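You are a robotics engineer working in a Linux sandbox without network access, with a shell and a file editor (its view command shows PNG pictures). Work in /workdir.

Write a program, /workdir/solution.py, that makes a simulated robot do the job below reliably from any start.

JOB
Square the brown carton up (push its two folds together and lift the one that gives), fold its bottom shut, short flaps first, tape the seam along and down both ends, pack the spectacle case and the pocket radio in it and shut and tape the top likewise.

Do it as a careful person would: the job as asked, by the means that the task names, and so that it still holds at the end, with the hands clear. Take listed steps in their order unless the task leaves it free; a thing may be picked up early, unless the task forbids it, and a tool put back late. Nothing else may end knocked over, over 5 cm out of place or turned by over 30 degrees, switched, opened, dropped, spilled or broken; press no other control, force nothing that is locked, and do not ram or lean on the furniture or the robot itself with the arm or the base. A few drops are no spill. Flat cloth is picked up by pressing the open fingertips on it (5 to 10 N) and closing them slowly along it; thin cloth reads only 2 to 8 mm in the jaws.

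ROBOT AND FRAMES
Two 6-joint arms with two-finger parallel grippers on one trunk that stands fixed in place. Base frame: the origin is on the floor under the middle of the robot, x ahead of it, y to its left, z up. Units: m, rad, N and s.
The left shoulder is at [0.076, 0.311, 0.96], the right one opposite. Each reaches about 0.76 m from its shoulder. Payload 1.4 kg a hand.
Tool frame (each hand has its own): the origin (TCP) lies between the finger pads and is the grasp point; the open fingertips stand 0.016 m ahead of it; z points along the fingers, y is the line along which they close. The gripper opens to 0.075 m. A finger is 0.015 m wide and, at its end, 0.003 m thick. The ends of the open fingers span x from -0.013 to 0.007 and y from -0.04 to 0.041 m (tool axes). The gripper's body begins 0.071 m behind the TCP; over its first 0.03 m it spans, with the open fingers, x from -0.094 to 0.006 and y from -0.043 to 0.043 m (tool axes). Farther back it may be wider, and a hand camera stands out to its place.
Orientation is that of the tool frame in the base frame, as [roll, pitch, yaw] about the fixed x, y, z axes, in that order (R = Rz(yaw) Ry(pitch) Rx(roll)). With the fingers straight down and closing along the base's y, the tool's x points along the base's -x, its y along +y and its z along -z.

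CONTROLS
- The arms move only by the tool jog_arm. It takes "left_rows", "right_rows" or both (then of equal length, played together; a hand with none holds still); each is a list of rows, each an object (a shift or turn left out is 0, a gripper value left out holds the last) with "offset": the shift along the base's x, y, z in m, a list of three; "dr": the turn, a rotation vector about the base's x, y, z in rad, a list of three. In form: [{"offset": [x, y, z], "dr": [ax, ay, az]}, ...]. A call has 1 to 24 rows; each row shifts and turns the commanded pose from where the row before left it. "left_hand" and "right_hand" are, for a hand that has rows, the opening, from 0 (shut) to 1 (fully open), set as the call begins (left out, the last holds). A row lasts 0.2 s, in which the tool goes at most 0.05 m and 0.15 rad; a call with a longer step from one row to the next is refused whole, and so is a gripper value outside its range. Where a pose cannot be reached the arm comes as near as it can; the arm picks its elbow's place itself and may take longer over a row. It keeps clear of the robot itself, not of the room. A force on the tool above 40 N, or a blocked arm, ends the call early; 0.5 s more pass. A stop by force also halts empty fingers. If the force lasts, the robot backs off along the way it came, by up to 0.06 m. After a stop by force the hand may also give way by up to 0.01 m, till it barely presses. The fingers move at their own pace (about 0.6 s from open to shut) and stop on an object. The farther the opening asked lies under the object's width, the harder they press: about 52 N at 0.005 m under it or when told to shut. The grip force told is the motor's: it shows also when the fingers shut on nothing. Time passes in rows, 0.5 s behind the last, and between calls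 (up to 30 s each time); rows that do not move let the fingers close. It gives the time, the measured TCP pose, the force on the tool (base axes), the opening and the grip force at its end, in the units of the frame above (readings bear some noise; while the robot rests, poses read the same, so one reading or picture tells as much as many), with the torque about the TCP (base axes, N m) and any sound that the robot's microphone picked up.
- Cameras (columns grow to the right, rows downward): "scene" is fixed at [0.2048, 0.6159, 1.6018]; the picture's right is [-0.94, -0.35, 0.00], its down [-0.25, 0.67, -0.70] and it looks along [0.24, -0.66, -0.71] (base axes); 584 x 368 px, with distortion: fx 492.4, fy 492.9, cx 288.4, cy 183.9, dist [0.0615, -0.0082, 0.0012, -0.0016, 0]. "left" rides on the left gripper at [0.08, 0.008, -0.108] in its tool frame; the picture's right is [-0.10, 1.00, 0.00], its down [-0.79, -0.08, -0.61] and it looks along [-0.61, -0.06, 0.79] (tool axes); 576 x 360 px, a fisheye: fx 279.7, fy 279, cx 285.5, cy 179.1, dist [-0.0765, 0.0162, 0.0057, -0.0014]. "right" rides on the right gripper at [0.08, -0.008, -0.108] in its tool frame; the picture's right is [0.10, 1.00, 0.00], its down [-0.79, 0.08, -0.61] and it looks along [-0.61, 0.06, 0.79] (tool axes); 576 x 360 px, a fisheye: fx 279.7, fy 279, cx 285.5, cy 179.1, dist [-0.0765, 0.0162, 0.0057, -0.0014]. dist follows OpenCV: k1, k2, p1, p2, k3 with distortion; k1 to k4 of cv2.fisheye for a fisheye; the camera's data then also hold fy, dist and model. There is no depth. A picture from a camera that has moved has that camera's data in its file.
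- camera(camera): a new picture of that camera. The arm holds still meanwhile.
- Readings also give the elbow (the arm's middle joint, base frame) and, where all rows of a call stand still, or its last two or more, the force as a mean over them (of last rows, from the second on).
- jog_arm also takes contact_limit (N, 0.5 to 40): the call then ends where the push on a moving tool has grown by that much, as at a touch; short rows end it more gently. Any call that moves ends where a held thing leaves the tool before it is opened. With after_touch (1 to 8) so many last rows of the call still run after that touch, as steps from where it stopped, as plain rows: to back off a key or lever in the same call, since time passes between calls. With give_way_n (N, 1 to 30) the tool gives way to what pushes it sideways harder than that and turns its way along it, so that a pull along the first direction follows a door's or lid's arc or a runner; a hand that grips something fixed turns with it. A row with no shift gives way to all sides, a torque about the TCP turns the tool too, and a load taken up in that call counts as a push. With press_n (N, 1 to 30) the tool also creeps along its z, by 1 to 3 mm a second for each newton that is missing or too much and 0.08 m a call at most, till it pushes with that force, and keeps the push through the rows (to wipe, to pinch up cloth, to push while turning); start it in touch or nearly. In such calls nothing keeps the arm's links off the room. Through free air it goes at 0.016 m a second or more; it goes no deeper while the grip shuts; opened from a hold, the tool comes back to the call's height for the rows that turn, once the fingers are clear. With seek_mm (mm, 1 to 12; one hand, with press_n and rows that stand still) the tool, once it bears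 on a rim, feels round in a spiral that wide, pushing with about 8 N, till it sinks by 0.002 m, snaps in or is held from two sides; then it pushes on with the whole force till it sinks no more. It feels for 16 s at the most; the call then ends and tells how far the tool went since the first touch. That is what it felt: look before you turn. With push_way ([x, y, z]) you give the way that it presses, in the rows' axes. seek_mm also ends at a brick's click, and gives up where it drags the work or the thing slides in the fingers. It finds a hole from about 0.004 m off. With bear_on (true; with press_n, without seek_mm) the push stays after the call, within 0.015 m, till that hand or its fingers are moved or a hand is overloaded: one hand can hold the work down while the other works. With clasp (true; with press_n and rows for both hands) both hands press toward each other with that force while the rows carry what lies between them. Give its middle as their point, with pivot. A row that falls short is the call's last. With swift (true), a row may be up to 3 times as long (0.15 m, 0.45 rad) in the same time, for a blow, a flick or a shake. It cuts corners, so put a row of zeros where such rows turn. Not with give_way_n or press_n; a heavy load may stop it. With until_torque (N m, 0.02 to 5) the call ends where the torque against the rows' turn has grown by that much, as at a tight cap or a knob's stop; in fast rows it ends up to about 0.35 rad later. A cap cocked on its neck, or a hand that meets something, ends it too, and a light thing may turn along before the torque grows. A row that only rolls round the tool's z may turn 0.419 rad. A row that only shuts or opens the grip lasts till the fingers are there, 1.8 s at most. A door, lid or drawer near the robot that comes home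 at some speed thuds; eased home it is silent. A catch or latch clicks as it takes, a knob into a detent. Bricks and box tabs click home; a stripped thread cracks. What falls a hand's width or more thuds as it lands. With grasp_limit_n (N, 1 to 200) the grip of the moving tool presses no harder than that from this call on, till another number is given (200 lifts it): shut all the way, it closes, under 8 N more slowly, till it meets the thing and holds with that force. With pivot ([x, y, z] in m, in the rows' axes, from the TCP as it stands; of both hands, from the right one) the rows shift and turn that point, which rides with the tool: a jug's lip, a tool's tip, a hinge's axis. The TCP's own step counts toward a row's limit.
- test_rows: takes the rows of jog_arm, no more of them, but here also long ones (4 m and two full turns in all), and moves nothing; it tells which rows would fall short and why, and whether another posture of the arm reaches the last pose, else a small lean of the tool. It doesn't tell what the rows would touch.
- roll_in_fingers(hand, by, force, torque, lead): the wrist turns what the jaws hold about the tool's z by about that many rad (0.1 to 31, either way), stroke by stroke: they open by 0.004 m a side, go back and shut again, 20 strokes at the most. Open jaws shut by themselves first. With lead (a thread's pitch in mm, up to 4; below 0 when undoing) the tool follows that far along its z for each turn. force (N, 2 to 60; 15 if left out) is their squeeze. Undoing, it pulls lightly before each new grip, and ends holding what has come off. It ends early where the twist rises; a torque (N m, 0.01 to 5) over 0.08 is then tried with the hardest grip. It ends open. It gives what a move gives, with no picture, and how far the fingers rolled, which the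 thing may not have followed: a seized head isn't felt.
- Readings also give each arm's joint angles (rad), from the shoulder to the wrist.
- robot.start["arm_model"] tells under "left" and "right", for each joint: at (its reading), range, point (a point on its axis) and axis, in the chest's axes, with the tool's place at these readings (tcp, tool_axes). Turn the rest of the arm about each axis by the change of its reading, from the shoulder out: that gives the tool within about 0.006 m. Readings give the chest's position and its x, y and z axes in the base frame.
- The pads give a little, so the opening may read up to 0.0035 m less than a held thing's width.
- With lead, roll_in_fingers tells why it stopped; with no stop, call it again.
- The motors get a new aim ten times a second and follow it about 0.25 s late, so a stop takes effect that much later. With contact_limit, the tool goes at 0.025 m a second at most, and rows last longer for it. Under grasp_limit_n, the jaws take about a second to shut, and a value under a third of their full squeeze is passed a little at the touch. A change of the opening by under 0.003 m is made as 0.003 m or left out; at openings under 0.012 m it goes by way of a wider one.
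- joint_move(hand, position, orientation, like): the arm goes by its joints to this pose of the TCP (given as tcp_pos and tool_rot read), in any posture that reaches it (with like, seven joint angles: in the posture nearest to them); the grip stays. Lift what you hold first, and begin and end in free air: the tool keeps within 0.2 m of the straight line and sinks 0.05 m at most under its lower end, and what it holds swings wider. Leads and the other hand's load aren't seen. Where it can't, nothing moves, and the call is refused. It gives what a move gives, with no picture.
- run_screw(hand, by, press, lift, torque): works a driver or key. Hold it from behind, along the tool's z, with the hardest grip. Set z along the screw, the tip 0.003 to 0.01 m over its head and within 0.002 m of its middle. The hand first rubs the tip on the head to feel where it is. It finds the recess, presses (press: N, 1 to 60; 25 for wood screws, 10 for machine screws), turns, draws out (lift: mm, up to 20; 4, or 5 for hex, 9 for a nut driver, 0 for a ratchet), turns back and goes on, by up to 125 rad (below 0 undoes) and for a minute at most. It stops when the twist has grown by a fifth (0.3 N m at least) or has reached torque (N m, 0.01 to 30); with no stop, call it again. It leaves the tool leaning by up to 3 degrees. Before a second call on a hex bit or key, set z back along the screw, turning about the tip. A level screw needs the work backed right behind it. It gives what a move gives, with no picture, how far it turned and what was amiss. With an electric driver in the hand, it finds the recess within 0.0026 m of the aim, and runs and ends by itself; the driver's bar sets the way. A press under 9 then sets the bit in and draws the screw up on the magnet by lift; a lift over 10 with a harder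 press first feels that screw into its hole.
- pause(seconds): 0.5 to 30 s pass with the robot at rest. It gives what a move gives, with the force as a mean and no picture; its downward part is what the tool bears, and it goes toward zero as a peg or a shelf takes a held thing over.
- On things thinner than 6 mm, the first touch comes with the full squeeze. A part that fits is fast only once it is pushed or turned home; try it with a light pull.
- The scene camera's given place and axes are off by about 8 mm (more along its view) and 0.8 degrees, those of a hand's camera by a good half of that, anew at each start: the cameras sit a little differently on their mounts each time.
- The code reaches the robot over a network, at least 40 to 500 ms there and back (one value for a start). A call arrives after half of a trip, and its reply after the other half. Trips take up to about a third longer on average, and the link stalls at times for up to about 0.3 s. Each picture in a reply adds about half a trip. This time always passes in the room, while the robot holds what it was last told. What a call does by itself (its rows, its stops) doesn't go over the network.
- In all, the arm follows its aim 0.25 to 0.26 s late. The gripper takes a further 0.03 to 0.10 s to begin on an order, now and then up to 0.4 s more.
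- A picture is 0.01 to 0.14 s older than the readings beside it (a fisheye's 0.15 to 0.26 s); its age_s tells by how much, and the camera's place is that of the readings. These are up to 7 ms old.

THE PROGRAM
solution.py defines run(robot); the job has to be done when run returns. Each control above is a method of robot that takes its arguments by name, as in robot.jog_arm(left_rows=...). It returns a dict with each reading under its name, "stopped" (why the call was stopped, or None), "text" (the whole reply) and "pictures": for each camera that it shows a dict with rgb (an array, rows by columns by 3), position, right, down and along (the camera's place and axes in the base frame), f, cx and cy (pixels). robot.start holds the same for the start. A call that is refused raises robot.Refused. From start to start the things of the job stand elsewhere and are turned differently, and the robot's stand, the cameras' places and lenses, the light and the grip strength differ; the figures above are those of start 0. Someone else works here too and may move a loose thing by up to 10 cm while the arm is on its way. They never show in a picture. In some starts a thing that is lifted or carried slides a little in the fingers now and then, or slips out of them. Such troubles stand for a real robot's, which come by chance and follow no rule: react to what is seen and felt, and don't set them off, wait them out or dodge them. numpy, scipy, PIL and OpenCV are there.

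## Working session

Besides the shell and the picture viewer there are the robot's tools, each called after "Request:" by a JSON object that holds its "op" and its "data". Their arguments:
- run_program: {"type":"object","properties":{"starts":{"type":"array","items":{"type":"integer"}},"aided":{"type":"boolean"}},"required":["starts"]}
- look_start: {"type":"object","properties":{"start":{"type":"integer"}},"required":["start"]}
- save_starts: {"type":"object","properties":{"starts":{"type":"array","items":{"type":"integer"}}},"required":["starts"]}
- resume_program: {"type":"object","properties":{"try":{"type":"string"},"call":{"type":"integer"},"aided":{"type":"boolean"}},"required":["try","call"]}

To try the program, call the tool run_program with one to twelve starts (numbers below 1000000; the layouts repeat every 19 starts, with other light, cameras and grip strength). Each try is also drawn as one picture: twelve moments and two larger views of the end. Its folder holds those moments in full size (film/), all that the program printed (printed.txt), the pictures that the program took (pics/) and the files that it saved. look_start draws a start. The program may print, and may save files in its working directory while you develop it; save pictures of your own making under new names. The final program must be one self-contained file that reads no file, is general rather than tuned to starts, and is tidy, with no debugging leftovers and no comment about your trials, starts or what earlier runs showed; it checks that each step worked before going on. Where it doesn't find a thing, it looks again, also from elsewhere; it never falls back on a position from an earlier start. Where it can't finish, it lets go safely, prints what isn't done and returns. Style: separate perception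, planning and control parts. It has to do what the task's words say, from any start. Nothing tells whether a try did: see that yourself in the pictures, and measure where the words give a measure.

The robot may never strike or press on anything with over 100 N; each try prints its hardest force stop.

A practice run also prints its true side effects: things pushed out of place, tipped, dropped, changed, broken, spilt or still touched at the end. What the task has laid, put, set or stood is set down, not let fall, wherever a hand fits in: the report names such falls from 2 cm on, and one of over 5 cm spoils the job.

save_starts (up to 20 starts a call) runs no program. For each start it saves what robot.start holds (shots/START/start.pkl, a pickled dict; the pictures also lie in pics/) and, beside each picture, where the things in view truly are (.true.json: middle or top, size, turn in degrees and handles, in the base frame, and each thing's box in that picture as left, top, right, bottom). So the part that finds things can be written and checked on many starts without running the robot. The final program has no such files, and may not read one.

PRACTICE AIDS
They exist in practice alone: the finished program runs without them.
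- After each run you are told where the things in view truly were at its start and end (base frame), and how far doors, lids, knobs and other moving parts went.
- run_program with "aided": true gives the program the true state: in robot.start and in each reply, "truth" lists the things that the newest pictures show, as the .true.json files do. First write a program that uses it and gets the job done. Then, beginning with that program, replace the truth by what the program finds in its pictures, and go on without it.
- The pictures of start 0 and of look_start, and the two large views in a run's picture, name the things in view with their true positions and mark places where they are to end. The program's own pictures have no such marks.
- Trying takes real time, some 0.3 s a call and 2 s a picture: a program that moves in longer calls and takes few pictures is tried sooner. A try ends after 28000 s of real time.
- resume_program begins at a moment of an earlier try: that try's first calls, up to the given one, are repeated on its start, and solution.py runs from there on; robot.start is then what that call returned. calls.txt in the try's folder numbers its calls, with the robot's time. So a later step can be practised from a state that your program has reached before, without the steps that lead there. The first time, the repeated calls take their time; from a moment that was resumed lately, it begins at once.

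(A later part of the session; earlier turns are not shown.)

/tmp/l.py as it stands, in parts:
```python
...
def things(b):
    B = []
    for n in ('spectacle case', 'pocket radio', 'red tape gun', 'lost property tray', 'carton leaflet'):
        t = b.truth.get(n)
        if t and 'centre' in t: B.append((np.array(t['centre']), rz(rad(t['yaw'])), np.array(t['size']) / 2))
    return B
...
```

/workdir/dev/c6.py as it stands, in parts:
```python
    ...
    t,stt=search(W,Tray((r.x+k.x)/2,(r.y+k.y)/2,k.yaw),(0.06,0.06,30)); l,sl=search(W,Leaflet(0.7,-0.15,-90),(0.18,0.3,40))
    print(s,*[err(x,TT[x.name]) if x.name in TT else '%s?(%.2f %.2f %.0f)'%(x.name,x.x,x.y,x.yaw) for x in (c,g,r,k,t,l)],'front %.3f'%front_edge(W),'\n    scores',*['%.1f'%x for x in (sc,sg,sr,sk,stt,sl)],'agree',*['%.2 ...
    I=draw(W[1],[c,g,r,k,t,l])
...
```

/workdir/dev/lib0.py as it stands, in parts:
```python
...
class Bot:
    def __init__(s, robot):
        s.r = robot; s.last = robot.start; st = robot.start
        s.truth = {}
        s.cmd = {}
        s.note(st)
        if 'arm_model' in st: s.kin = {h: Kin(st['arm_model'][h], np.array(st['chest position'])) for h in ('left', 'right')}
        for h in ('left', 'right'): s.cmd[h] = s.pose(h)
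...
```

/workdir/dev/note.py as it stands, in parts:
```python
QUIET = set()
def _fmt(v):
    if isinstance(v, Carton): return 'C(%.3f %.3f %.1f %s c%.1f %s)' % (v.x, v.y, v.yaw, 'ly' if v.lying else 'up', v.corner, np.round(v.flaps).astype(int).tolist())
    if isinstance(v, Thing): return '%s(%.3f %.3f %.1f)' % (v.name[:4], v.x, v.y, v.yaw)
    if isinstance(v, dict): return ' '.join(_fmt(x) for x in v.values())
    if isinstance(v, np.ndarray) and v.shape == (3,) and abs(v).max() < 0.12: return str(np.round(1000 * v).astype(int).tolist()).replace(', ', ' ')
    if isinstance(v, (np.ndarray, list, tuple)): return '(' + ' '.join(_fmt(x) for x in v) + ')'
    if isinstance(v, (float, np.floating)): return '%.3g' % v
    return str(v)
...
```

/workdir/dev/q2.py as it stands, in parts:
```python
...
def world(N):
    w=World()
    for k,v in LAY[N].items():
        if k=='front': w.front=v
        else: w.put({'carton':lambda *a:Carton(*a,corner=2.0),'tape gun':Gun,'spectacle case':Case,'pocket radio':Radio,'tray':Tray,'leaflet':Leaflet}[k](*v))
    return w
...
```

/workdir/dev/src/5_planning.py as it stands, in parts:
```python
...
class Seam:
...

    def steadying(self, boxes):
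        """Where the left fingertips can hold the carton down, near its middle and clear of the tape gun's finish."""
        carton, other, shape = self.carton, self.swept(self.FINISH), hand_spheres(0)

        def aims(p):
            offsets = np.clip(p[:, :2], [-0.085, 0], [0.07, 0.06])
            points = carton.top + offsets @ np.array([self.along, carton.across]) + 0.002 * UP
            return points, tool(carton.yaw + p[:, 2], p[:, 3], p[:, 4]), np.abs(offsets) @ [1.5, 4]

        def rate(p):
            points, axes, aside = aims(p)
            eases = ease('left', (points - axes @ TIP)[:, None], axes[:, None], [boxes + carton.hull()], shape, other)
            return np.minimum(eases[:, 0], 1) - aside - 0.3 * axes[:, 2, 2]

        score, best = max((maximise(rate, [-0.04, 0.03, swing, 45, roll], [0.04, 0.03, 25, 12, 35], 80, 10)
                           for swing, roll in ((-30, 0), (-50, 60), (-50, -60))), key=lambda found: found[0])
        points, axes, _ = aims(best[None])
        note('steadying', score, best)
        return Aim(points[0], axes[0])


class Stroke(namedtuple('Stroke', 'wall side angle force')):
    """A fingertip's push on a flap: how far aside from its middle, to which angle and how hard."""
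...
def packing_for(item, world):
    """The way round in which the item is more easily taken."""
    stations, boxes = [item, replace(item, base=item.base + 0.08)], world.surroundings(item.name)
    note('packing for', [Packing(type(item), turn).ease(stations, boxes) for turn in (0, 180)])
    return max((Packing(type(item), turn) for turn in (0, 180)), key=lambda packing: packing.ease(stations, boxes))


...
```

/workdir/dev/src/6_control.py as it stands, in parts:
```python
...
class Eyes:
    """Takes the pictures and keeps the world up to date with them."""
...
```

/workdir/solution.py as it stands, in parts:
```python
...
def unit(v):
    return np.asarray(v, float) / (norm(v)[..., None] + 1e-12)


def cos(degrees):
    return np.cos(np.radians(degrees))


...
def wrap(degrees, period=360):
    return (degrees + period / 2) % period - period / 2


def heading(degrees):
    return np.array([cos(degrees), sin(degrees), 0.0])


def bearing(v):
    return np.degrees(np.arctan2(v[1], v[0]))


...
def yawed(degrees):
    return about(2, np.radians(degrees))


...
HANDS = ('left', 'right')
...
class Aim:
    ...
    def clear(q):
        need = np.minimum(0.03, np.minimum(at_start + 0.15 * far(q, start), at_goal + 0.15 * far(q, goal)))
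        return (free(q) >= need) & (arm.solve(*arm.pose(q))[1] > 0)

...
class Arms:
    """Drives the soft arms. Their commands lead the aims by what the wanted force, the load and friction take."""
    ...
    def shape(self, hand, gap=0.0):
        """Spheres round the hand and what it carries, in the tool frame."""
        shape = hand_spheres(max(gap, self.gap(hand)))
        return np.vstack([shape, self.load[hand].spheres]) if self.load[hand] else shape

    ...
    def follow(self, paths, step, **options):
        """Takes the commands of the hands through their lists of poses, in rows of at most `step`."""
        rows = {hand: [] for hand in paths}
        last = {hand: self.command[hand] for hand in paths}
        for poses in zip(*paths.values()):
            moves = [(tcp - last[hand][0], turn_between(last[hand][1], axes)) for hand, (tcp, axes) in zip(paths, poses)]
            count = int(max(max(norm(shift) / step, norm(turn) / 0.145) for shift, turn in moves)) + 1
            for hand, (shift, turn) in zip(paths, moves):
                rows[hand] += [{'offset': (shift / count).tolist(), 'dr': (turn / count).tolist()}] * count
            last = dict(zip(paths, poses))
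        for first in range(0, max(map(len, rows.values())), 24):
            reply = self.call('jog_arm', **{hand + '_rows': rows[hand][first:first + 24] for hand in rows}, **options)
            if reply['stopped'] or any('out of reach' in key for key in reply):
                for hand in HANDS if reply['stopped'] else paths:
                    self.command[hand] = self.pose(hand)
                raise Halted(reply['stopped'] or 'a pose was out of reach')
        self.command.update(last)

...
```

```bash
cd /workdir && cat dev/build.sh dev/dry.sh dev/dry.py dev/note.py dev/tru.py dev/q2.py dev/q4.py dev/fake.py
```

```text
#!/bin/bash
# build.sh [hook files]: dev build with notes; build.sh final: strips them
cd /workdir/dev
if [ "$1" = final ]; then cat src/*.py | grep -v '^ *note(' > ../solution.py; else cat src/*.py note.py "$@" > ../solution.py; fi
#!/bin/bash
cd /workdir/dev; a=(); b=(); i=0; for s in "$@"; do if ((i++%2)); then b+=($s); else a+=($s); fi; done
export OMP_NUM_THREADS=1 OPENBLAS_NUM_THREADS=1
python dry.py ${a[@]} > /tmp/d1.txt 2>&1 & python dry.py ${b[@]} > /tmp/d2.txt 2>&1; wait
cat /tmp/d1.txt /tmp/d2.txt | sed 's/attitude left /L/; s/attitude right /R/; s/ place//; s/^ *//' | grep -v '^[LR]1\.[0-9]*$' | uniq | tr '\n' ';' | sed 's/=====/\n=====/g'; echo
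# dry run with stub eyes: python dry.py starts...
import sys,glob,json,pickle,time,traceback
for f in sorted(glob.glob('/workdir/dev/src/*.py'))+['/workdir/dev/note.py']: exec(compile(open(f).read(),f,'exec'))
_rj=read_joints; exec(open('/workdir/dev/tru.py').read()); read_joints=_rj
QUIET|={'clasp','fold','roll','gap','pressing','STEP'}
class Fake:
    Refused=Exception
    def __init__(s,n):
        s.start=pickle.load(open(f'/workdir/shots/{n}/start.pkl','rb')); s.now=dict(s.start); s.calls=0; s.rows=0; s.pics=0
    def jog_arm(s,**kw):
        s.now=dict(s.now); s.calls+=1
        for h in ('left','right'):
            p=np.array(s.now[h+'_tcp_pos']); R=Rotation.from_euler('xyz',s.now[h+'_tool_rot'])
            for r in kw.get(h+'_rows',[]):
                assert norm(np.array(r['offset']))<=0.05 and norm(np.array(r['dr']))<=0.15
                p=p+r['offset']; R=Rotation.from_rotvec(r['dr'])*R; s.rows+=1
            s.now[h+'_tcp_pos']=p; s.now[h+'_tool_rot']=R.as_euler('xyz')
            if h+'_hand' in kw: s.now[h+'_finger_gap']=kw[h+'_hand']*0.075 if 'grasp_limit_n' not in kw else s.width
        return s.now
    def __getattr__(s,k): return lambda **kw: s.now
LAY=pickle.load(open('/workdir/dev/layouts.pkl','rb'))
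def survey_(s,views):
    for k,v in LAY[N].items():
        if k=='front': s.world.front=v
        else: s.world.put({'carton':lambda *a:Carton(*a,corner=2.0),'tape gun':Gun,'spectacle case':Case,'pocket radio':Radio,'tray':Tray,'leaflet':Leaflet}[k](*v))
    return True
def shoot_(s,names=(1,2,3)): s.arms.robot.pics+=len(names); return []
Eyes.survey=survey_; Eyes.shoot=shoot_; Eyes.first_views=shoot_; Eyes.locate=lambda s,n,v: True
_send=Arms.send; _take=Worker.take
def send_(s,aims,step=0.02,**o):
    for h,P in aims.items():
        cmd=[s.lead(h,a) for a in P]; off=max(norm(c[0]-a.pose()[0]) for c,a in zip(cmd,P))
        m=ARMS[h].solve(*poses_of(P))[1].min(); mc=ARMS[h].solve(*map(np.array,zip(*cmd)))[1].min()
        if m<0.08 or mc<0.02 or (off>0.078 and sys._getframe(2).f_code.co_name!='prise'): print('   !!',h,'margin %.2f cmd %.2f offset %.3f'%(m,mc,off),sys._getframe(1).f_code.co_name,sys._getframe(2).f_code.co_name,sys._getframe(3).f_code.co_name)
    _send(s,aims,step,**o); s.robot.now=s.reading=dict(s.reading); keep=s.robot.now
    for h,P in aims.items():
        p,R=P[-1].pose(); keep[h+'_tcp_pos']=p; keep[h+'_tool_rot']=Rotation.from_matrix(R).as_euler('xyz')
    a,b=(s.spheres(h) for h in HANDS); d=(sphere_distance(a[:,:3],b)-a[:,3]).min()
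    if d<0.025: print('   !! hands %.3f'%d,sys._getframe(2).f_code.co_name,sys._getframe(3).f_code.co_name)
    return {h:ZERO for h in aims}
def jog_(s,**kw):
    s.calls+=1; s.now=dict(s.now)
    for h in HANDS:
        s.rows+=len(kw.get(h+'_rows',[]))
        if h+'_hand' in kw: s.now[h+'_finger_gap']=kw[h+'_hand']*0.075 if 'grasp_limit_n' not in kw else s.width
    return s.now
def take_(s,hand,grasp,*a): s.arms.robot.width=grasp.kind.width; return _take(s,hand,grasp,*a)
Arms.send=send_; Worker.take=take_; Fake.jog_arm=jog_
for N in map(int,sys.argv[1:]):
    print('=====',N); F=Fake(N); t=time.time()
    try: run(F)
    except Exception as e: print('FAIL',repr(e),[f.name+':%d'%f.lineno for f in traceback.extract_tb(e.__traceback__)[2:]])
    print(F.calls,'calls',F.rows,'rows',F.pics,'pictures','%.0f s'%(time.time()-t))


QUIET = set()
def _fmt(v):
    if isinstance(v, Carton): return 'C(%.3f %.3f %.1f %s c%.1f %s)' % (v.x, v.y, v.yaw, 'ly' if v.lying else 'up', v.corner, np.round(v.flaps).astype(int).tolist())
    if isinstance(v, Thing): return '%s(%.3f %.3f %.1f)' % (v.name[:4], v.x, v.y, v.yaw)
    if isinstance(v, dict): return ' '.join(_fmt(x) for x in v.values())
    if isinstance(v, np.ndarray) and v.shape == (3,) and abs(v).max() < 0.12: return str(np.round(1000 * v).astype(int).tolist()).replace(', ', ' ')
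    if isinstance(v, (np.ndarray, list, tuple)): return '(' + ' '.join(_fmt(x) for x in v) + ')'
    if isinstance(v, (float, np.floating)): return '%.3g' % v
    return str(v)
def note(tag, *a):
    if tag not in QUIET: print(tag, *map(_fmt, a), flush=True)
# dev: truth -> models
def true_things(T):
    o = {}
    if 'brown carton' in T:
        t = T['brown carton']; c = np.array(t['centre']) + 0.075 * heading(t['yaw']); o['carton'] = Carton(c[0], c[1], t['yaw'], corner=2.0)
    if 'red tape gun' in T:
        t = T['red tape gun']; c = np.array(t['centre']) + yawed(t['yaw']) @ [-0.075, -0.018, 0]; o['tape gun'] = Gun(c[0], c[1], t['yaw'])
    for n, K, add in (('spectacle case', Case, 90), ('pocket radio', Radio, 0), ('lost property tray', Tray, 90)):
        if n in T: t = T[n]; o[K.name] = K(*t['centre'][:2], t['yaw'] + add)
    if 'carton leaflet' in T: t = T['carton leaflet']; c = np.array(t['centre']) - 0.0965 * heading(t['yaw'] + 90); o['leaflet'] = Leaflet(c[0], c[1], t['yaw'])
    return o
def survey(s):
    import pickle, glob, json
    D = pickle.load(open(glob.glob(f'/workdir/runs/05[01]_start{s}/views.pkl')[0], 'rb')); T = {}
    for d in D: T.update({t['name']: t for t in d['truth']})
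    return D, T
def robot_spheres(reading):
    S = []
    for h in HANDS:
        q = ARMS[h].solve(np.array(reading[h + '_tcp_pos']), Rotation.from_euler('xyz', reading[h + '_tool_rot']).as_matrix())[0]
        S.append(ARMS[h].spheres(q, hand_spheres(reading[h + '_finger_gap'])))
    S = np.vstack(S)
    return S
def draw(view, things, matches=()):
    I = view.lens['rgb'][..., ::-1].copy()
    for th in things:
        B = th.parts(); m = edge_marks(B)
        for p in view.project(mark_points(B, *m[:2])):
            if abs(p).max() < 2000: cv2.circle(I, tuple(np.round(p).astype(int)), 0, (255, 255, 0))
    for f in matches:
        for p in f: cv2.circle(I, tuple(np.round(p).astype(int)), 1, (0, 255, 0))
    return I
def read_joints(reading, h):
    return ARMS[h].solve(np.array(reading[h + '_tcp_pos']), Rotation.from_euler('xyz', reading[h + '_tool_rot']).as_matrix())[0] if h in HANDS else None
def err(a, b, period=180): return '%s(%.0f %.0f %.1f)' % (a.name[:4], 1000 * (a.x - b.x), 1000 * (a.y - b.y), wrap(a.yaw - b.yaw, period))
import sys,glob,pickle
for f in sorted(glob.glob('/workdir/dev/src/*.py'))+['/workdir/dev/note.py']: exec(compile(open(f).read(),f,'exec'))
LAY=pickle.load(open('/workdir/dev/layouts.pkl','rb'))
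def world(N):
    w=World()
    for k,v in LAY[N].items():
        if k=='front': w.front=v
        else: w.put({'carton':lambda *a:Carton(*a,corner=2.0),'tape gun':Gun,'spectacle case':Case,'pocket radio':Radio,'tray':Tray,'leaflet':Leaflet}[k](*v))
    return w
if __name__=='__main__':
  for N in (0,1,3,7):
    w=world(N); print('==',N); c=taping_place(Carton(0,0,0,lying=False,shut=True),w)
    for yaw in (-80,-65,-50):
        for n in (Case.name,Radio.name): packing_grasp(w.things[n],c.at(c.place,yaw),w)
exec(open('q2.py').read().split("if __name__")[0]); QUIET.add('attitude')
def e(c,st): return '%5.2f/%5.2f'%tuple(folding_attitude(h,c,st,[])[1] for h in HANDS)
for x,y in eval(sys.argv[1]):
    print(x,y,'short',*[e(Carton(x,y,w,lying=False),{'left': Stroke(LEFT, 0, 146, 3), 'right': Stroke(RIGHT, 0, 146, 3)}) for w in (-100,-85,-70,-55)],
      'long',*[e(Carton(x,y,w,lying=False,flaps=(87,87,0,0)),{'left': Stroke(FAR, -.018, 90, 3), 'right': Stroke(NEAR, .018, 90, 3)}) for w in (-75,-60,-47)],
      'top',*[e(Carton(x,y,w,lying=False,shut=True),{'left': Stroke(LEFT, 0, 146, 3), 'right': Stroke(RIGHT, -.033, 97, 3)}) for w in (-75,-60,-47)],flush=True)
# dry run with a fake robot that follows its commands
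import sys,glob,json,pickle,time
exec(open('/workdir/solution.py').read())
class Fake:
    Refused=Exception
    def __init__(s,n):
        s.start=pickle.load(open(f'/workdir/shots/{n}/start.pkl','rb')); s.now=dict(s.start); s.calls=0; s.rows=0
    def jog_arm(s,**kw):
        s.now=dict(s.now); s.calls+=1
        for h in ('left','right'):
            p=np.array(s.now[h+'_tcp_pos']); R=Rotation.from_euler('xyz',s.now[h+'_tool_rot'])
            for r in kw.get(h+'_rows',[]):
                assert norm(np.array(r['offset']))<=0.05 and norm(np.array(r['dr']))<=0.15
                p=p+r['offset']; R=Rotation.from_rotvec(r['dr'])*R; s.rows+=1
            s.now[h+'_tcp_pos']=p; s.now[h+'_tool_rot']=R.as_euler('xyz')
            if h+'_hand' in kw: s.now[h+'_finger_gap']=kw[h+'_hand']*0.075
        return s.now
    def __getattr__(s,k): return lambda **kw: s.now
if __name__=='__main__':
    F=Fake(int(sys.argv[1])); t=time.time(); run(F); print(F.calls,'calls',F.rows,'rows',time.time()-t)
```

```bash
cd /workdir && grep -n "truth" dev/lib*.py | head -30; ls runs | tail -15; ls runs/049_start11 | head; python - <<'E'
import json
T=json.load(open('/workdir/shots/0/pics/000_scene.true.json'))
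print(json.dumps(T)[:2500])
E
head -5 runs/049_start11/calls.txt | cut -c1-200
```

```text
dev/lib0.py:82:        s.truth = {}
dev/lib0.py:89:        for t in r.get('truth', []) or []: s.truth[t['name']] = t
dev/lib0.py:133:        for t in r.get('truth', []): seen[t['name']] = t
dev/lib0.py:198:    g = b.truth['red tape gun']; H = np.array(g['handles'][0]); G = rz(np.radians(g['yaw'])); H = H + G @ [gx + 0.094, 0, -0.008]
dev/lib0.py:204:    tell(b); g = b.truth['red tape gun']; print(g); H = np.array(g['handles'][0]); G = rz(np.radians(g['yaw'])); H = H + G @ [gx + 0.094, 0, -0.008]
dev/lib0.py:207:    b.go(right=(H + 0.10 * UP, R3), step=0.02); b.show('lifted'); tell(b); print(b.truth['red tape gun'])
dev/lib1.py:91:        s.r = robot; s.truth = {}; s.last = None; s.note(robot.start)
dev/lib1.py:96:        for t in r.get('truth', []) or []: s.truth[t['name']] = t
dev/lib1.py:144:        for t in r.get('truth', []): seen[t['name']] = t
dev/lib2.py:2:    c = b.truth['brown carton']; C = np.array(c['centre']); C[2] = TABLE; u = head(c['yaw']); return C - 0.11 * u, c['yaw']
dev/lib3.py:6:def gun_truth(b):
dev/lib3.py:7:    g = b.truth['red tape gun']; G = rz(rad(g['yaw'])); return np.array(g['centre']) + G @ GRIP, G
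dev/lib3.py:9:    H, G = gun_truth(b); R = G @ tool(0, 20)
dev/lib3.py:13:    b.go(right=(H + 0.08 * UP, R2), step=0.02); tell(b, 'turned', ('scene', 'right')); H, G = gun_truth(b); R3 = G @ tool(0, BETA, 180)
dev/lib3.py:20:    p, R = b.pose('right'); g = b.truth['red tape gun']; c, H = np.array(g['centre']), np.array(g['handles'][0])
dev/lib5.py:3:    tell(b, 'turned', ('scene', 'right')); H, G = gun_truth(b); R3 = G @ tool(0, BETA, 180)
dev/lib5.py:5:    b.go(right=(H + 0.12 * UP, R3), step=0.02); del b.truth['red tape gun']
dev/lib6.py:21:        r = b.r.camera(camera=c); b.note(r); S.update({t['name']: t for t in r.get('truth', [])})
045_start11
046_start11
047_start11
048_start11
049_start11
050_start0
050_start1
050_start2
050_start3
050_start4
050_start5
050_start6
050_start7
050_start8
050_start9
calls.txt
film
film.png
pics
printed.txt
solution.py
{"time_s": 0.0, "things": [{"name": "brown carton", "centre": [0.52, -0.091, 0.737], "size": [0.22, 0.091, 0.004], "yaw": -121.0, "tilt": 0, "foot_top_z": [0.735, 0.738], "box": [217, 206, 296, 241]}, {"name": "spectacle case", "centre": [0.456, 0.22, 0.757], "size": [0.052, 0.15, 0.036], "yaw": 0.0, "tilt": 0, "foot_top_z": [0.739, 0.775], "box": [209, 286, 263, 359]}, {"name": "brown carton inside", "top": [0.486, -0.071, 0.813], "size": [0.208, 0.138], "yaw": -121.0}, {"name": "pocket radio", "centre": [0.538, 0.217, 0.77], "size": [0.1, 0.03, 0.062], "yaw": 86.0, "tilt": 0, "foot_top_z": [0.739, 0.801], "box": [175, 275, 219, 338]}, {"name": "brown carton right wall", "centre": [0.425, -0.25, 0.739], "moves": "turns", "axis": [-0.86, 0.51, 0.0], "pivot": [0.464, -0.185, 0.738], "now": 2.0, "shut_open": [90.0, 0.0]}, {"name": "brown carton right bottom flap", "centre": [0.357, -0.209, 0.739], "handles": [[0.343, -0.173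, 0.739]], "moves": "turns", "axis": [0.51, 0.86, -0.03], "pivot": [0.389, -0.228, 0.739], "now": -0.0, "shut_open": [90.0, 0.0]}, {"name": "red tape gun", "centre": [0.497, -0.593, 0.764], "size": [0.307, 0.125, 0.058], "yaw": -3.0, "tilt": 0, "foot_top_z": [0.735, 0.793], "handles": [[0.402, -0.606, 0.764]], "box": [296, 53, 392, 99]}, {"name": "brown carton back wall", "centre": [0.443, -0.22, 0.746], "moves": "turns", "axis": [-0.86, 0.51, 0.0], "pivot": [0.387, -0.314, 0.744], "now": 178.0, "shut_open": [90.0, 0.0], "box": [269, 145, 362, 206]}, {"name": "brown carton back bottom flap", "centre": [0.371, -0.177, 0.746], "handles": [[0.327, -0.192, 0.746]], "moves": "turns", "axis": [-0.51, -0.86, 0.0], "pivot": [0.404, -0.196, 0.746], "now": 0.0, "shut_open": [90.0, 0.0], "box": [296, 165, 383, 225]}, {"name": "brown carton back top flap", "centre": [0.515, -0.263, 0.746], "handles": [[0.541, -0.278, 0.746]], "moves": "turns", "axis": [0.51, 0.86, 0.0], "pivot": [0.482, -0.243, 0.746], "now": 0.0, "shut_open": [90.0, 0.0], "box": [252, 132, 335, 182]}, {"name": "lost property tray", "centre": [0.496, 0.218, 0.742], "size": [0.16, 0.22, 0.014], "yaw": -2.0, "tilt": 0, "foot_top_z": [0.735, 0.749], "box": [151, 262, 279, 373]}]}
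1 4.7 s jog_arm
2 6.8 s jog_arm
3 9.6 s jog_arm
4 11.3 s jog_arm
5 11.6 s camera
```

```bash
cd /workdir && sed -n 14,45p dev/lib6.py | cut -c1-260; tail -25 runs/049_start11/printed.txt | cut -c1-300; ls runs/049_start11/pics | head
```

```text
        d = (e['right'] - e['left']) @ u / 2; s.half += d; s.t = t1
        for h in HANDS: s.S.learn(h, SG[h] * d * u)
        VERB and print('  t %.2f half %.4f' % (t1, s.half), *[(1000 * e[h] @ G).round(0) for h in HANDS])
    def release(s): s.S.send(**{h: [s.aim(h, s.t, s.half + d) for d in (0, 0.015, 0.035)] for h in HANDS})
def pitch(b, tag=''):
    S = {}
    for c in ('scene', 'left', 'right'):
        r = b.r.camera(camera=c); b.note(r); S.update({t['name']: t for t in r.get('truth', [])})
        if 'brown carton inside top' in S and 'brown carton' in S: break
    W = {n.split()[2]: np.array(t['centre']) for n, t in S.items() if n.endswith('wall')}
    if 'brown carton' in S: W['front'] = np.array(S['brown carton']['centre'])
    print('  pitch', tag, S.get('brown carton', {}).get('tilt'), {k: v.round(3).tolist() for k, v in W.items()}, S.get('brown carton inside top', {}).get('centre'))
[] t=454 c=[0.405, -0.191, 0.856] yaw=-42.0 tilt=90 lbf=91 lw=88 fbf=90 kbf=90 rbf=90 F [0.8, 0.6, 0.2] [1.9, -0.8, -0.2]
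LOW MARGIN {'left': 0.7, 'right': -0.16}
STOP None s far as the arm can: row 1 (row 1: joint 4 at its end (1 is at the shoulder); short by 0.032 m and 0.0 rad)']
choose left margin [0.67 0.71 0.71 0.67] clear [1.9 2.1 2.3 2.3] z [ 0.22 -0.84 -0.5 ] [ 0.22 -0.84 -0.5 ] x [ 0.77  0.47 -0.43] [ 0.77  0.47 -0.43]
choose right margin [0.37 0.42 0.46 0.5 ] clear [1.1 1.2 1.2 1.3] z [ 0.13  0.91 -0.4 ] [ 0.27  0.82 -0.51] x [-0.84 -0.11 -0.53] [-0.88  0.   -0.47]
  t 0.00 half 0.1156 [-0.  1.  0.] [-1. -1.  2.]
  t 0.00 half 0.1155 [-0.  1. -0.] [-0. -0.  3.]
  pitch  90 {'left': [0.375, -0.059, 0.856], 'right': [0.54, -0.21, 0.859], 'back': [0.512, -0.08, 0.858], 'front': [0.403, -0.189, 0.857]} None
  t 0.20 half 0.1150 [-1. -0. -6.] [-3.  1. -1.]
  pitch  96 {'left': [0.387, -0.051, 0.864], 'right': [0.544, -0.211, 0.868], 'back': [0.522, -0.08, 0.858], 'front': [0.409, -0.182, 0.874]} None
  t 0.40 half 0.1145 [-0. -1. -3.] [-1.  1.  1.]
  pitch  109 {'left': [0.408, -0.044, 0.875], 'right': [0.553, -0.215, 0.876], 'back': [0.537, -0.085, 0.851], 'front': [0.423, -0.174, 0.9]} None
  t 0.60 half 0.1140 [ 2. -1.  2.] [1. 0. 0.]
  pitch  122 {'left': [0.429, -0.042, 0.88], 'right': [0.559, -0.223, 0.88], 'back': [0.549, -0.097, 0.84], 'front': [0.439, -0.168, 0.92]} None
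  t 0.80 half 0.1143 [-1. -1. -1.] [-1. -1. -1.]
  pitch  167 {'left': [0.413, -0.056, 0.822], 'right': [0.534, -0.245, 0.822], 'back': [0.46, -0.162, 0.747], 'front': [0.486, -0.138, 0.897]} None
  t 1.00 half 0.1139 [ 0.  1. -0.] [-1. -0. -1.]
  pitch  158 {'left': [0.42, -0.059, 0.825], 'right': [0.523, -0.257, 0.825], 'back': [0.447, -0.174, 0.754], 'front': [0.495, -0.142, 0.896]} None
301_right.json
301_right.png
302_scene.json
302_scene.png
303_right.json
303_right.png
311_scene.json
311_scene.png
312_left.json
312_left.png
```

```bash
cd /workdir && df -h . | tail -1 && cat > dev/hook.py <<'E'


# ---- dev hook: truth log, saved state
import pickle, base64, zlib, traceback, sys, time, dataclasses, os
CALL = [0]; TRUTH = {}; SHOTS = []; LOG = []; STOP = None; RESUME = None; JOB = [None]
def freeze(v):
    if isinstance(v, type): return ('@t', v.__name__)
    if dataclasses.is_dataclass(v): return ('@d', type(v).__name__, {f.name: freeze(getattr(v, f.name)) for f in dataclasses.fields(v)})
    if isinstance(v, (World, Calibration)): return ('@o', type(v).__name__, freeze(vars(v)))
    if isinstance(v, Stroke): return ('@s', tuple(v))
    if isinstance(v, dict): return {k: freeze(x) for k, x in v.items()}
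    if isinstance(v, (list, tuple)): return type(v)(freeze(x) for x in v)
    return v.copy() if isinstance(v, np.ndarray) else v
def thaw(v):
    if isinstance(v, tuple) and v and isinstance(v[0], str):
        if v[0] == '@t': return globals()[v[1]]
        if v[0] == '@s': return Stroke(*v[1])
        if v[0] == '@d':
            K = globals()[v[1]]; return K(**{k: thaw(x) for k, x in v[2].items() if k in {f.name for f in dataclasses.fields(K)}})
        if v[0] == '@o':
            o = globals()[v[1]](); vars(o).update(thaw(v[2])); return o
    if isinstance(v, dict): return {k: thaw(x) for k, x in v.items()}
    if isinstance(v, (list, tuple)): return type(v)(thaw(x) for x in v)
    return v
def true_carton(T):
    W = {n.split()[2]: t for n, t in T.items() if n.endswith('wall')}; C = {k: np.array(t['centre']) for k, t in W.items()}
    f = T.get('brown carton'); o = {}
    if f: C['front'] = np.array(f['centre']); o['yaw'] = f['yaw']; o['tilt'] = f['tilt']
    for k in ('left', 'right', 'back'):
        if k in W: o['corner'] = W[k]['now'] if k != 'back' else 180 - W[k]['now']; break
    for a, b in (('front', 'back'), ('left', 'right')):
        if a in C and b in C: o['c'] = (C[a] + C[b]) / 2
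    if 'c' not in o and f and f['tilt'] < 3 and 'corner' in o: o['c'] = C['front'] + 0.075 * cos(o['corner']) * heading(f['yaw'])
    if 'left' in C and 'right' in C: o['yaw'] = bearing(C['right'] - C['left']); o['roll'] = np.degrees(np.arcsin(unit(C['right'] - C['left'])[2]))
    o['flaps'] = ' '.join(m[0] + ':' + '/'.join('%.0f' % T[n]['now'] if n in T else '-' for n in ('brown carton %s %s flap' % (w, m) for w in ('left', 'right', 'front', 'back'))) for m in ('bottom', 'top'))
    return o
def true_other(T, name):
    n = {'tape gun': 'red tape gun'}.get(name, name)
    if n not in T: return None
    t = T[n]; c = np.array(t['centre'])
    if name == 'tape gun': c = c + yawed(t['yaw']) @ [-0.075, -0.018, 0]
    return dict(c=c, yaw=t['yaw'] + 90 * (name == 'spectacle case'), tilt=t['tilt'])
def versus(thing, T):
    o = true_carton(T) if thing.name == 'carton' else true_other(T, thing.name)
    if not o or not T: return ''
    s = 'ERR'
    if 'c' in o: s += ' %.0f %.0f' % tuple(1000 * (thing.place - o['c'])[:2]) + ' z%.3f' % o['c'][2]
    if 'yaw' in o: s += ' y%.1f' % wrap(thing.yaw - o['yaw'], 180)
    if 'tilt' in o: s += ' t%d' % o['tilt']
    if 'corner' in o: s += ' c=%.0f' % o['corner']
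    return s + ' ' + o.get('flaps', '')
_call, _view, _locate, _shoot, _survey = Arms.call, Eyes.view, Eyes.locate, Eyes.shoot, Eyes.survey
def call_(self, control, **a):
    CALL[0] += 1; r = _call(self, control, **a)
    if control == 'camera': TRUTH.update({t['name']: t for t in r.get('truth', [])})
    if r.get('stopped') or any('out of reach' in k for k in r): print('  #%d STOP' % CALL[0], str(r.get('stopped'))[:150], [k[-110:] for k in r if 'out of reach' in k])
    if r.get('heard'): print('  #%d heard' % CALL[0], str(r['heard'])[:60])
    return r
def view_(self, name, picture, reading):
    v = _view(self, name, picture, reading)
    v.raw = dict(name=name, call=CALL[0] if reading is not self.arms.robot.start else 0, lens={k: x for k, x in picture.items() if k != 'rgb'}, tint=v.tint,
                 reading={k: x for k, x in reading.items() if k not in ('pictures', 'text', 'truth', 'arm_model')}, shapes={h: self.arms.shape(h) for h in HANDS})
    return v
def shoot_(self, *a, **k):
    TRUTH.clear(); return _shoot(self, *a, **k)
def dump():
    pickle.dump(LOG, open('looks.pkl', 'wb'))
def locate_(self, name, views, *a, **k):
    LOG.append(dict(name=name, call=CALL[0], views=[v.raw for v in views], world=freeze(self.world), cal=freeze(self.calibration), truth=dict(TRUTH), args=freeze((a, k)),
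                    by=[sys._getframe(i).f_code.co_name for i in (1, 2, 3)])); dump()
    SEEN.clear(); ok = _locate(self, name, views, *a, **k)
    if 'look' not in QUIET or not ok: print('  #%d look' % CALL[0], 'ok' if ok else 'NO', *SEEN, _fmt(self.world.things[name]), versus(self.world.things[name], TRUTH))
    return ok
def survey_(self, views):
    ok = _survey(self, views); print('  #%d survey' % CALL[0], ok, *[n[:4] + ' ' + versus(t, TRUTH).split(' b:')[0] for n, t in self.world.things.items() if n not in ('tray', 'leaflet')]); return ok
Arms.call, Eyes.view, Eyes.locate, Eyes.shoot, Eyes.survey = call_, view_, locate_, shoot_, survey_
SEEN = []; _note = note
def note(tag, *a):
    if tag == 'locate': SEEN.append('%.2f/%.1f' % (a[1], 1000 * a[2]))
    elif tag in QUIET: print(tag, *map(_fmt, a), file=DETAIL, flush=True)
    else: _note(tag, *a)
    if tag == 'STEP':
        j = JOB[0]; print('#%d t=%.0f' % (CALL[0], j.arms.reading['time']), a[0], file=DETAIL)
        pickle.dump(dict(call=CALL[0], step=a[0], job=freeze({k: v for k, v in vars(j).items() if k not in ('arms', 'eyes')}), tints=j.eyes.tints,
                         arms=freeze({k: v for k, v in vars(j.arms).items() if k not in ('robot', 'reading')})), open('state_%d.pkl' % CALL[0], 'wb'))
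        print('#%d %s' % (CALL[0], a[0]))
        if STOP and a[0].startswith(STOP): raise KeyboardInterrupt
QUIET |= {'clasp', 'fold', 'roll', 'attitude', 'survey', 'STEP', 'steadying', 'packing for'}
DETAIL = open('detail.txt', 'w') if 'OFFLINE' not in globals() else open(os.devnull, 'w')
_init, _steps, _run = Job.__init__, Job.steps, run
def init_(self, robot):
    _init(self, robot); JOB[0] = self
    if RESUME:
        S = pickle.loads(zlib.decompress(base64.b64decode(RESUME))); CALL[0] = S['call']
        vars(self).update(thaw(S['job'])); vars(self.arms).update(thaw(S['arms'])); self.eyes = Eyes(self.arms, self.world); self.eyes.tints = S['tints']; self.first = S['step']
def steps_(self):
    L = _steps(self); first = vars(self).pop('first', None)
    return L[[s[0] for s in L].index(first):] if first else L
Job.__init__, Job.steps = init_, steps_
def run(robot):
    t = time.process_time()
    try: _run(robot)
    except KeyboardInterrupt: pass
    except Exception as e: print('#%d FAIL' % CALL[0], repr(e), [f.name + ':%d' % f.lineno for f in traceback.extract_tb(e.__traceback__)[2:]])
    print('end #%d t=%.0f cpu=%.0f' % (CALL[0], JOB[0].arms.reading['time'], time.process_time() - t))
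E
cat > dev/go.sh <<'E'
#!/bin/bash
# go.sh [-s 'stop step'] [-r runs/NNN_startS/state_C.pkl] [extra hook files]: dev build
cd /workdir; : > /tmp/opt.py
while getopts "s:r:" o; do case $o in
 s) echo "STOP = '$OPTARG'" >> /tmp/opt.py;;
 r) python -c "import base64,zlib;print('RESUME =',repr(base64.b64encode(zlib.compress(open('$OPTARG','rb').read()))))" >> /tmp/opt.py;;
esac; done; shift $((OPTIND-1))
cat dev/src/*.py dev/note.py dev/hook.py /tmp/opt.py "$@" > solution.py; python -m py_compile solution.py
E
chmod +x dev/go.sh; dev/go.sh -s 'standing it bottom' && echo ok
```

```text
/dev/vda        252G  2.1G   80G   3% /
ok
```

Request:
{"op": "run_program", "data": {"starts": [0,7], "aided": true}}

```text
start 0: the program ran to its end; ended at 91 s after 63 calls; force stops 0; side effects: none; picture: runs/051_start0/film.png
truly, at the start (base frame, m): brown carton middle [0.52, -0.091, 0.737], turned -121.0 degrees; spectacle case middle [0.456, 0.22, 0.757], turned 0.0 degrees; brown carton inside top [0.486, -0.071, 0.813], turned -121.0 degrees; pocket radio middle [0.538, 0.217, 0.77], turned 86.0 degrees; brown carton right wall middle [0.425, -0.25, 0.739], turned to 2.0 degrees (shut 90.0, open 0.0); brown carton right bottom flap middle [0.357, -0.209, 0.739], turned to -0.0 degrees (shut 90.0, open 0.0); red tape gun middle [0.497, -0.593, 0.764], turned -3.0 degrees; brown carton back wall middle [0.443, -0.22, 0.746], turned to 178.0 degrees (shut 90.0, open 0.0); brown carton back bottom flap middle [0.371, -0.177, 0.746], turned to 0.0 degrees (shut 90.0, open 0.0); brown carton back top flap middle [0.515, -0.263, 0.746], turned to 0.0 degrees (shut 90.0, open 0.0); lost property tray middle [0.496, 0.218, 0.742], turned -2.0 degrees
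truly, at the end (base frame, m): brown carton middle [0.503, -0.067, 0.737], turned -93.0 degrees; spectacle case middle [0.456, 0.22, 0.757], turned 0.0 degrees; pocket radio middle [0.538, 0.217, 0.77], turned 86.0 degrees; brown carton right wall middle [0.498, -0.179, 0.814], turned to 89.2 degrees (shut 90.0, open 0.0); brown carton right bottom flap middle [0.418, -0.176, 0.813], turned to -0.0 degrees (shut 90.0, open 0.0); brown carton right top flap middle [0.578, -0.183, 0.813], turned to -0.0 degrees (shut 90.0, open 0.0); brown carton left bottom flap middle [0.428, 0.048, 0.814], turned to 0.0 degrees (shut 90.0, open 0.0); brown carton left wall middle [0.508, 0.044, 0.814], turned to 89.2 degrees (shut 90.0, open 0.0); brown carton back bottom flap middle [0.419, -0.065, 0.89], turned to 0.0 degrees (shut 90.0, open 0.0); brown carton back wall middle [0.503, -0.069, 0.89], turned to 90.8 degrees (shut 90.0, open 0.0); brown carton back top flap middle [0.587, -0.072, 0.89], turned to 0.0 degrees (shut 90.0, open 0.0); brown carton left top flap middle [0.588, 0.04, 0.814], turned to 1.3 degrees (shut 90.0, open 0.0); lost property tray middle [0.496, 0.218, 0.742], turned -2.0 degrees; brown carton front bottom flap middle [0.419, -0.063, 0.737], turned to 0.0 degrees (shut 90.0, open 0.0); brown carton front top flap middle [0.587, -0.07, 0.737], turned to 0.0 degrees (shut 90.0, open 0.0); red tape gun middle [0.497, -0.593, 0.764], turned -3.0 degrees
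truly, parts that move: brown carton right wall turns from 90 (shut) to 0 (open) degrees: 2 at the start, 2 to 135 on the way, 89.2 at the end; brown carton right bottom flap turns from 90 (shut) to 0 (open) degrees: -0 at the start, -0 to -0 on the way, -0 at the end; brown carton back wall turns from 90 (shut) to 0 (open) degrees: 178 at the start, 45 to 178 on the way, 90.8 at the end; brown carton back bottom flap turns from 90 (shut) to 0 (open) degrees: 0 at the start, 0 to 0 on the way, 0 at the end; brown carton back top flap turns from 90 (shut) to 0 (open) degrees: 0 at the start, 0 to 0 on the way, 0 at the end; brown carton left bottom flap turns from 90 (shut) to 0 (open) degrees: 0 at the start, 0 to 0 on the way, 0 at the end; brown carton front bottom flap turns from 90 (shut) to 0 (open) degrees: 0 at the start, 0 to 0 on the way, 0 at the end; brown carton left wall turns from 90 (shut) to 0 (open) degrees: 2 at the start, 2 to 135 on the way, 89.2 at the end
#0 finding the things
  #6 survey True cart ERR -1 -1 z0.741 y-0.8 t0 c=2 tape ERR -5 -3 z0.764 y-1.1 t0  pock ERR 5 -0 z0.770 y0.0 t0  spec ERR 3 1 z0.757 y-1.2 t0 
#6 squaring the carton up
squaring place 0.931 (0.48 -0.16 -93.8) -2.96 10 10
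  #12 look ok 0.92/5.2 C(0.478 -0.157 -121.9 ly c1.9 [0, 0, 2, 0]) ERR -3 -2 z0.741 y-1.0 t0 c=2 b:0/-0/0/0 t:0/-0/0/0
  #23 look ok 0.95/5.2 C(0.490 -0.157 -93.9 ly c1.9 [0, 0, 2, 0]) ERR -2 -4 z0.741 y-0.8 t0 c=2 b:0/-0/0/0 t:0/-0/0/0
squaring place 0.995 (0.488 -0.157 -92.5) 0.94 10 10
  #29 look ok 0.94/5.2 C(0.487 -0.154 -94.0 ly c2.1 [0, 0, 2, 0]) ERR -5 -1 z0.741 y-0.9 t0 c=2 b:0/-0/0/0 t:0/-0/0/0
  #42 look ok 0.92/5.1 C(0.487 -0.154 -93.7 ly c11.5 [0, 0, 2, 0]) ERR -7 -0 z0.754 y-0.5 t0 c=11 b:0/-0/0/0 t:0/-0/-/0
  #48 look ok 0.88/5.3 C(0.487 -0.152 -93.2 ly c11.7 [0, 0, 2, 0]) ERR -7 2 z0.754 y-0.1 t0 c=11 b:0/-0/0/0 t:0/-0/-/0
  #63 look ok 0.86/4.9 C(0.498 -0.070 -93.2 ly c87.6 [0, 0, 2, 0]) ERR -5 -3 z0.814 y-0.6 t0 c=89 b:0/-0/0/0 t:1/-0/0/0
#63 standing it bottom up
end #63 t=90 cpu=7

start 7: the program ran to its end; ended at 108 s after 73 calls; force stops 0; side effects: none; picture: runs/051_start7/film.png
truly, at the start (base frame, m): brown carton middle [0.471, -0.179, 0.737], turned -89.0 degrees; spectacle case middle [0.583, 0.137, 0.757], turned -141.0 degrees; brown carton inside top [0.431, -0.18, 0.813], turned -89.0 degrees; pocket radio middle [0.518, 0.088, 0.77], turned -55.0 degrees; brown carton left bottom flap middle [0.39, -0.145, 0.743], turned to 0.0 degrees (shut 90.0, open 0.0); brown carton front bottom flap middle [0.387, -0.18, 0.737], turned to 0.0 degrees (shut 90.0, open 0.0); brown carton back bottom flap middle [0.39, -0.33, 0.746], turned to 0.0 degrees (shut 90.0, open 0.0); brown carton left wall middle [0.47, -0.144, 0.743], turned to 2.0 degrees (shut 90.0, open 0.0); brown carton right bottom flap middle [0.394, -0.365, 0.739], turned to -0.0 degrees (shut 90.0, open 0.0); brown carton back wall middle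 [0.474, -0.329, 0.746], turned to 178.0 degrees (shut 90.0, open 0.0); brown carton left top flap middle [0.55, -0.142, 0.743], turned to 0.0 degrees (shut 90.0, open 0.0); brown carton right wall middle [0.474, -0.364, 0.739], turned to 2.0 degrees (shut 90.0, open 0.0); brown carton front top flap middle [0.555, -0.177, 0.737], turned to 0.0 degrees (shut 90.0, open 0.0); brown carton back top flap middle [0.557, -0.327, 0.746], turned to 0.0 degrees (shut 90.0, open 0.0); brown carton right top flap middle [0.554, -0.362, 0.739], turned to -0.0 degrees (shut 90.0, open 0.0)
truly, at the end (base frame, m): brown carton middle [0.481, -0.196, 0.737], turned -90.0 degrees; spectacle case middle [0.583, 0.137, 0.757], turned -141.0 degrees; brown carton inside top [0.442, -0.196, 0.813], turned -90.0 degrees; pocket radio middle [0.518, 0.088, 0.77], turned -55.0 degrees; brown carton right wall middle [0.481, -0.308, 0.814], turned to 89.7 degrees (shut 90.0, open 0.0); brown carton right bottom flap middle [0.401, -0.308, 0.813], turned to -0.0 degrees (shut 90.0, open 0.0); brown carton right top flap middle [0.561, -0.308, 0.813], turned to -0.0 degrees (shut 90.0, open 0.0); brown carton left bottom flap middle [0.401, -0.084, 0.814], turned to 0.0 degrees (shut 90.0, open 0.0); brown carton left wall middle [0.481, -0.084, 0.814], turned to 89.7 degrees (shut 90.0, open 0.0); brown carton back bottom flap middle [0.397, -0.196, 0.89], turned to 0.0 degrees (shut 90.0, open 0.0); brown carton back wall middle [0.481, -0.196, 0.89], turned to 90.3 degrees (shut 90.0, open 0.0); red tape gun middle [0.524, -0.575, 0.764], turned -6.0 degrees; brown carton back top flap middle [0.565, -0.196, 0.89], turned to 0.0 degrees (shut 90.0, open 0.0); brown carton left top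 flap middle [0.561, -0.084, 0.814], turned to 0.0 degrees (shut 90.0, open 0.0); brown carton front bottom flap middle [0.397, -0.196, 0.737], turned to 0.5 degrees (shut 90.0, open 0.0); brown carton front top flap middle [0.565, -0.196, 0.737], turned to 0.1 degrees (shut 90.0, open 0.0)
truly, parts that move: brown carton left bottom flap turns from 90 (shut) to 0 (open) degrees: 0 at the start, 0 to 0 on the way, 0 at the end; brown carton front bottom flap turns from 90 (shut) to 0 (open) degrees: 0 at the start, 0 to 0.5 on the way, 0.5 at the end; brown carton back bottom flap turns from 90 (shut) to 0 (open) degrees: 0 at the start, 0 to 0 on the way, 0 at the end; brown carton left wall turns from 90 (shut) to 0 (open) degrees: 2 at the start, 2 to 135 on the way, 89.7 at the end; brown carton right bottom flap turns from 90 (shut) to 0 (open) degrees: -0 at the start, -0 to -0 on the way, -0 at the end; brown carton back wall turns from 90 (shut) to 0 (open) degrees: 178 at the start, 45 to 178 on the way, 90.3 at the end; brown carton left top flap turns from 90 (shut) to 0 (open) degrees: 0 at the start, 0 to 0 on the way, 0 at the end; brown carton right wall turns from 90 (shut) to 0 (open) degrees: 2 at the start, 2 to 135 on the way, 89.7 at the end
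#0 finding the things
  #6 survey True cart ERR -3 0 z0.741 y-0.2 t0 c=2 tape ERR -3 -1 z0.764 y0.1 t0  pock ERR -2 2 z0.770 y0.7 t0  spec ERR -2 3 z0.757 y-0.3 t0 
#6 squaring the carton up
squaring place 0.919 (0.464 -0.27 -88.7) 0.0232 10 30
  #12 look ok 0.97/5.1 C(0.470 -0.253 -89.3 ly c2.2 [1, 0, 3, 1]) ERR -2 1 z0.741 y-0.3 t0 c=2 b:0/-0/0/0 t:0/-0/0/0
  #21 look ok 0.95/5.1 C(0.473 -0.277 -89.7 ly c2.4 [0, 0, 3, 1]) ERR -2 0 z0.741 y-0.3 t0 c=2 b:0/-0/0/0 t:0/-0/0/0
squaring place 0.925 (0.47 -0.275 -87.2) 0.367 10 30
  #27 look ok 0.89/4.9 C(0.473 -0.275 -90.0 ly c2.6 [0, 0, 3, 0]) ERR -2 2 z0.741 y-0.5 t0 c=2 b:0/-0/0/0 t:0/-0/0/0
  #40 look ok 0.81/5.0 C(0.474 -0.277 -90.0 ly c12.0 [0, 1, 3, 0]) ERR -2 2 z0.754 y-0.8 t0 c=12 b:0/-0/-0/0 t:0/-0/-/0
  #46 look NO 0.53/5.1 0.53/5.1 C(0.474 -0.277 -90.0 ly c12.0 [0, 1, 3, 0]) ERR -2 2 z0.754 y-0.8 t0 c=12 b:0/-0/-0/0 t:0/-0/-0/0
  #52 look ok 0.96/4.8 C(0.473 -0.276 -89.6 ly c11.1 [0, 1, 3, 1]) ERR -3 3 z0.754 y-0.3 t0 c=12 b:0/-0/-0/0 t:0/-0/-0/0
  #58 look NO 0.60/5.1 0.60/5.1 C(0.473 -0.276 -89.6 ly c11.1 [0, 1, 3, 1]) ERR -3 3 z0.754 y-0.3 t0 c=12 b:0/-0/-0/0 t:0/-0/-0/0
  #73 look ok 0.87/4.9 C(0.478 -0.193 -89.9 ly c89.6 [1, 1, 2, 0]) ERR -3 3 z0.814 y0.1 t0 c=90 b:0/-0/0/0 t:0/-0/0/0
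#73 standing it bottom up
end #73 t=108 cpu=10
```

```bash
cd /workdir && tail -1 runs/051_start0/calls.txt && dev/go.sh -r runs/051_start0/state_63.pkl && echo ok
```

```text
63 90.6 s camera
ok
```

Request:
{"op": "resume_program", "data": {"try": "051_start0", "call": 63, "aided": true}}

```text
start 0: the program ran to its end; ended at 112 s after 17 calls; force stops 0; side effects: carton left bottom is still touched; carton right bottom is still touched; picture: runs/052_start0/film.png
truly, at the start (base frame, m): brown carton middle [0.52, -0.091, 0.737], turned -121.0 degrees; spectacle case middle [0.456, 0.22, 0.757], turned 0.0 degrees; brown carton inside top [0.486, -0.071, 0.813], turned -121.0 degrees; pocket radio middle [0.538, 0.217, 0.77], turned 86.0 degrees; brown carton right wall middle [0.425, -0.25, 0.739], turned to 2.0 degrees (shut 90.0, open 0.0); brown carton right bottom flap middle [0.357, -0.209, 0.739], turned to -0.0 degrees (shut 90.0, open 0.0); red tape gun middle [0.497, -0.593, 0.764], turned -3.0 degrees; brown carton back wall middle [0.443, -0.22, 0.746], turned to 178.0 degrees (shut 90.0, open 0.0); brown carton back bottom flap middle [0.371, -0.177, 0.746], turned to 0.0 degrees (shut 90.0, open 0.0); brown carton back top flap middle [0.515, -0.263, 0.746], turned to 0.0 degrees (shut 90.0, open 0.0); lost property tray middle [0.496, 0.218, 0.742], turned -2.0 degrees
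truly, at the end (base frame, m): brown carton middle [0.394, -0.133, 0.856], turned -58.0 degrees; spectacle case middle [0.456, 0.22, 0.757], turned 0.0 degrees; pocket radio middle [0.538, 0.217, 0.77], turned 86.0 degrees; brown carton left bottom flap middle [0.413, -0.033, 0.936], turned to 1.7 degrees (shut 90.0, open 0.0); brown carton right bottom flap middle [0.529, -0.221, 0.936], turned to 1.9 degrees (shut 90.0, open 0.0); brown carton left wall middle [0.412, -0.032, 0.856], turned to 61.5 degrees (shut 90.0, open 0.0); brown carton right wall middle [0.529, -0.223, 0.856], turned to 61.5 degrees (shut 90.0, open 0.0); brown carton front bottom flap middle [0.394, -0.133, 0.94], turned to 0.0 degrees (shut 90.0, open 0.0); brown carton back bottom flap middle [0.547, -0.122, 0.94], turned to 0.0 degrees (shut 90.0, open 0.0); brown carton back wall middle [0.547, -0.122, 0.856], turned to 118.5 degrees (shut 90.0, open 0.0); brown carton left top flap middle [0.413, -0.033, 0.777], turned to 1.3 degrees (shut 90.0, open 0.0); brown carton right top flap middle [0.529, -0.223, 0.777], turned to -0.0 degrees (shut 90.0, open 0.0); brown carton front top flap middle [0.394, -0.133, 0.773], turned to 0.0 degrees (shut 90.0, open 0.0); brown carton back top flap middle [0.547, -0.122, 0.773], turned to 0.2 degrees (shut 90.0, open 0.0); lost property tray middle [0.496, 0.218, 0.742], turned -2.0 degrees; carton leaflet middle [0.827, -0.213, 0.868], turned -90.0 degrees
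truly, parts that move: brown carton right wall turns from 90 (shut) to 0 (open) degrees: 2 at the start, 2 to 135 on the way, 61.5 at the end; brown carton right bottom flap turns from 90 (shut) to 0 (open) degrees: -0 at the start, -0 to 1.9 on the way, 1.9 at the end; brown carton back wall turns from 90 (shut) to 0 (open) degrees: 178 at the start, 45 to 178 on the way, 118.5 at the end; brown carton back bottom flap turns from 90 (shut) to 0 (open) degrees: 0 at the start, 0 to 0 on the way, 0 at the end; brown carton back top flap turns from 90 (shut) to 0 (open) degrees: 0 at the start, 0 to 0.2 on the way, 0.2 at the end; brown carton left bottom flap turns from 90 (shut) to 0 (open) degrees: 0 at the start, 0 to 1.7 on the way, 1.7 at the end; brown carton front bottom flap turns from 90 (shut) to 0 (open) degrees: 0 at the start, 0 to 0 on the way, 0 at the end; brown carton left wall turns from 90 (shut) to 0 (open) degrees: 2 at the start, 2 to 135 on the way, 61.5 at the end
#63 standing it bottom up
taping place 0.985 (0.448 -0.141 -47.5)
  #69 look ok 0.92/4.9 C(0.499 -0.068 -93.4 ly c88.5 [0, 0, 2, 0]) ERR -4 -1 z0.814 y-0.8 t0 c=89 b:0/-0/0/0 t:1/-0/-/0
#80 FAIL Trouble('the carton is not between the fingertips') ['stand_up:1812', 'tip_over:1652', 'clasp:1622']
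end #80 t=112 cpu=2
```

```bash
cd /workdir && cat runs/052_start0/detail.txt; ls runs/052_start0/film
```

```text
STEP standing it bottom up
#63 t=91 standing it bottom up
attitude left 1.32
attitude right 1.32
clasp 0 0.111 [0 -2 3] [-1 2 2]
clasp 0 0.111 [1 -1 2] [0 -1 -1]
clasp 0.1 0.111 [-4 0 -10] [1 1 -3]
clasp 0.2 0.111 [1 2 -3] [0 1 -2]
clasp 0.3 0.111 [0 1 -1] [0 1 -1]
clasp 0.4 0.111 [-1 0 0] [0 0 0]
clasp 0.5 0.111 [0 -1 1] [1 0 0]
clasp 0.6 0.109 [-2 -1 0] [-3 2 1]
clasp 0.7 0.0986 [4 -9 13] [-4 12 8]
00_0s.png
01_13s.png
02_24s.png
03_31s.png
04_43s.png
05_56s.png
06_67s.png
07_78s.png
08_91s.png
09_97s.png
10_105s.png
11_112s.png
```

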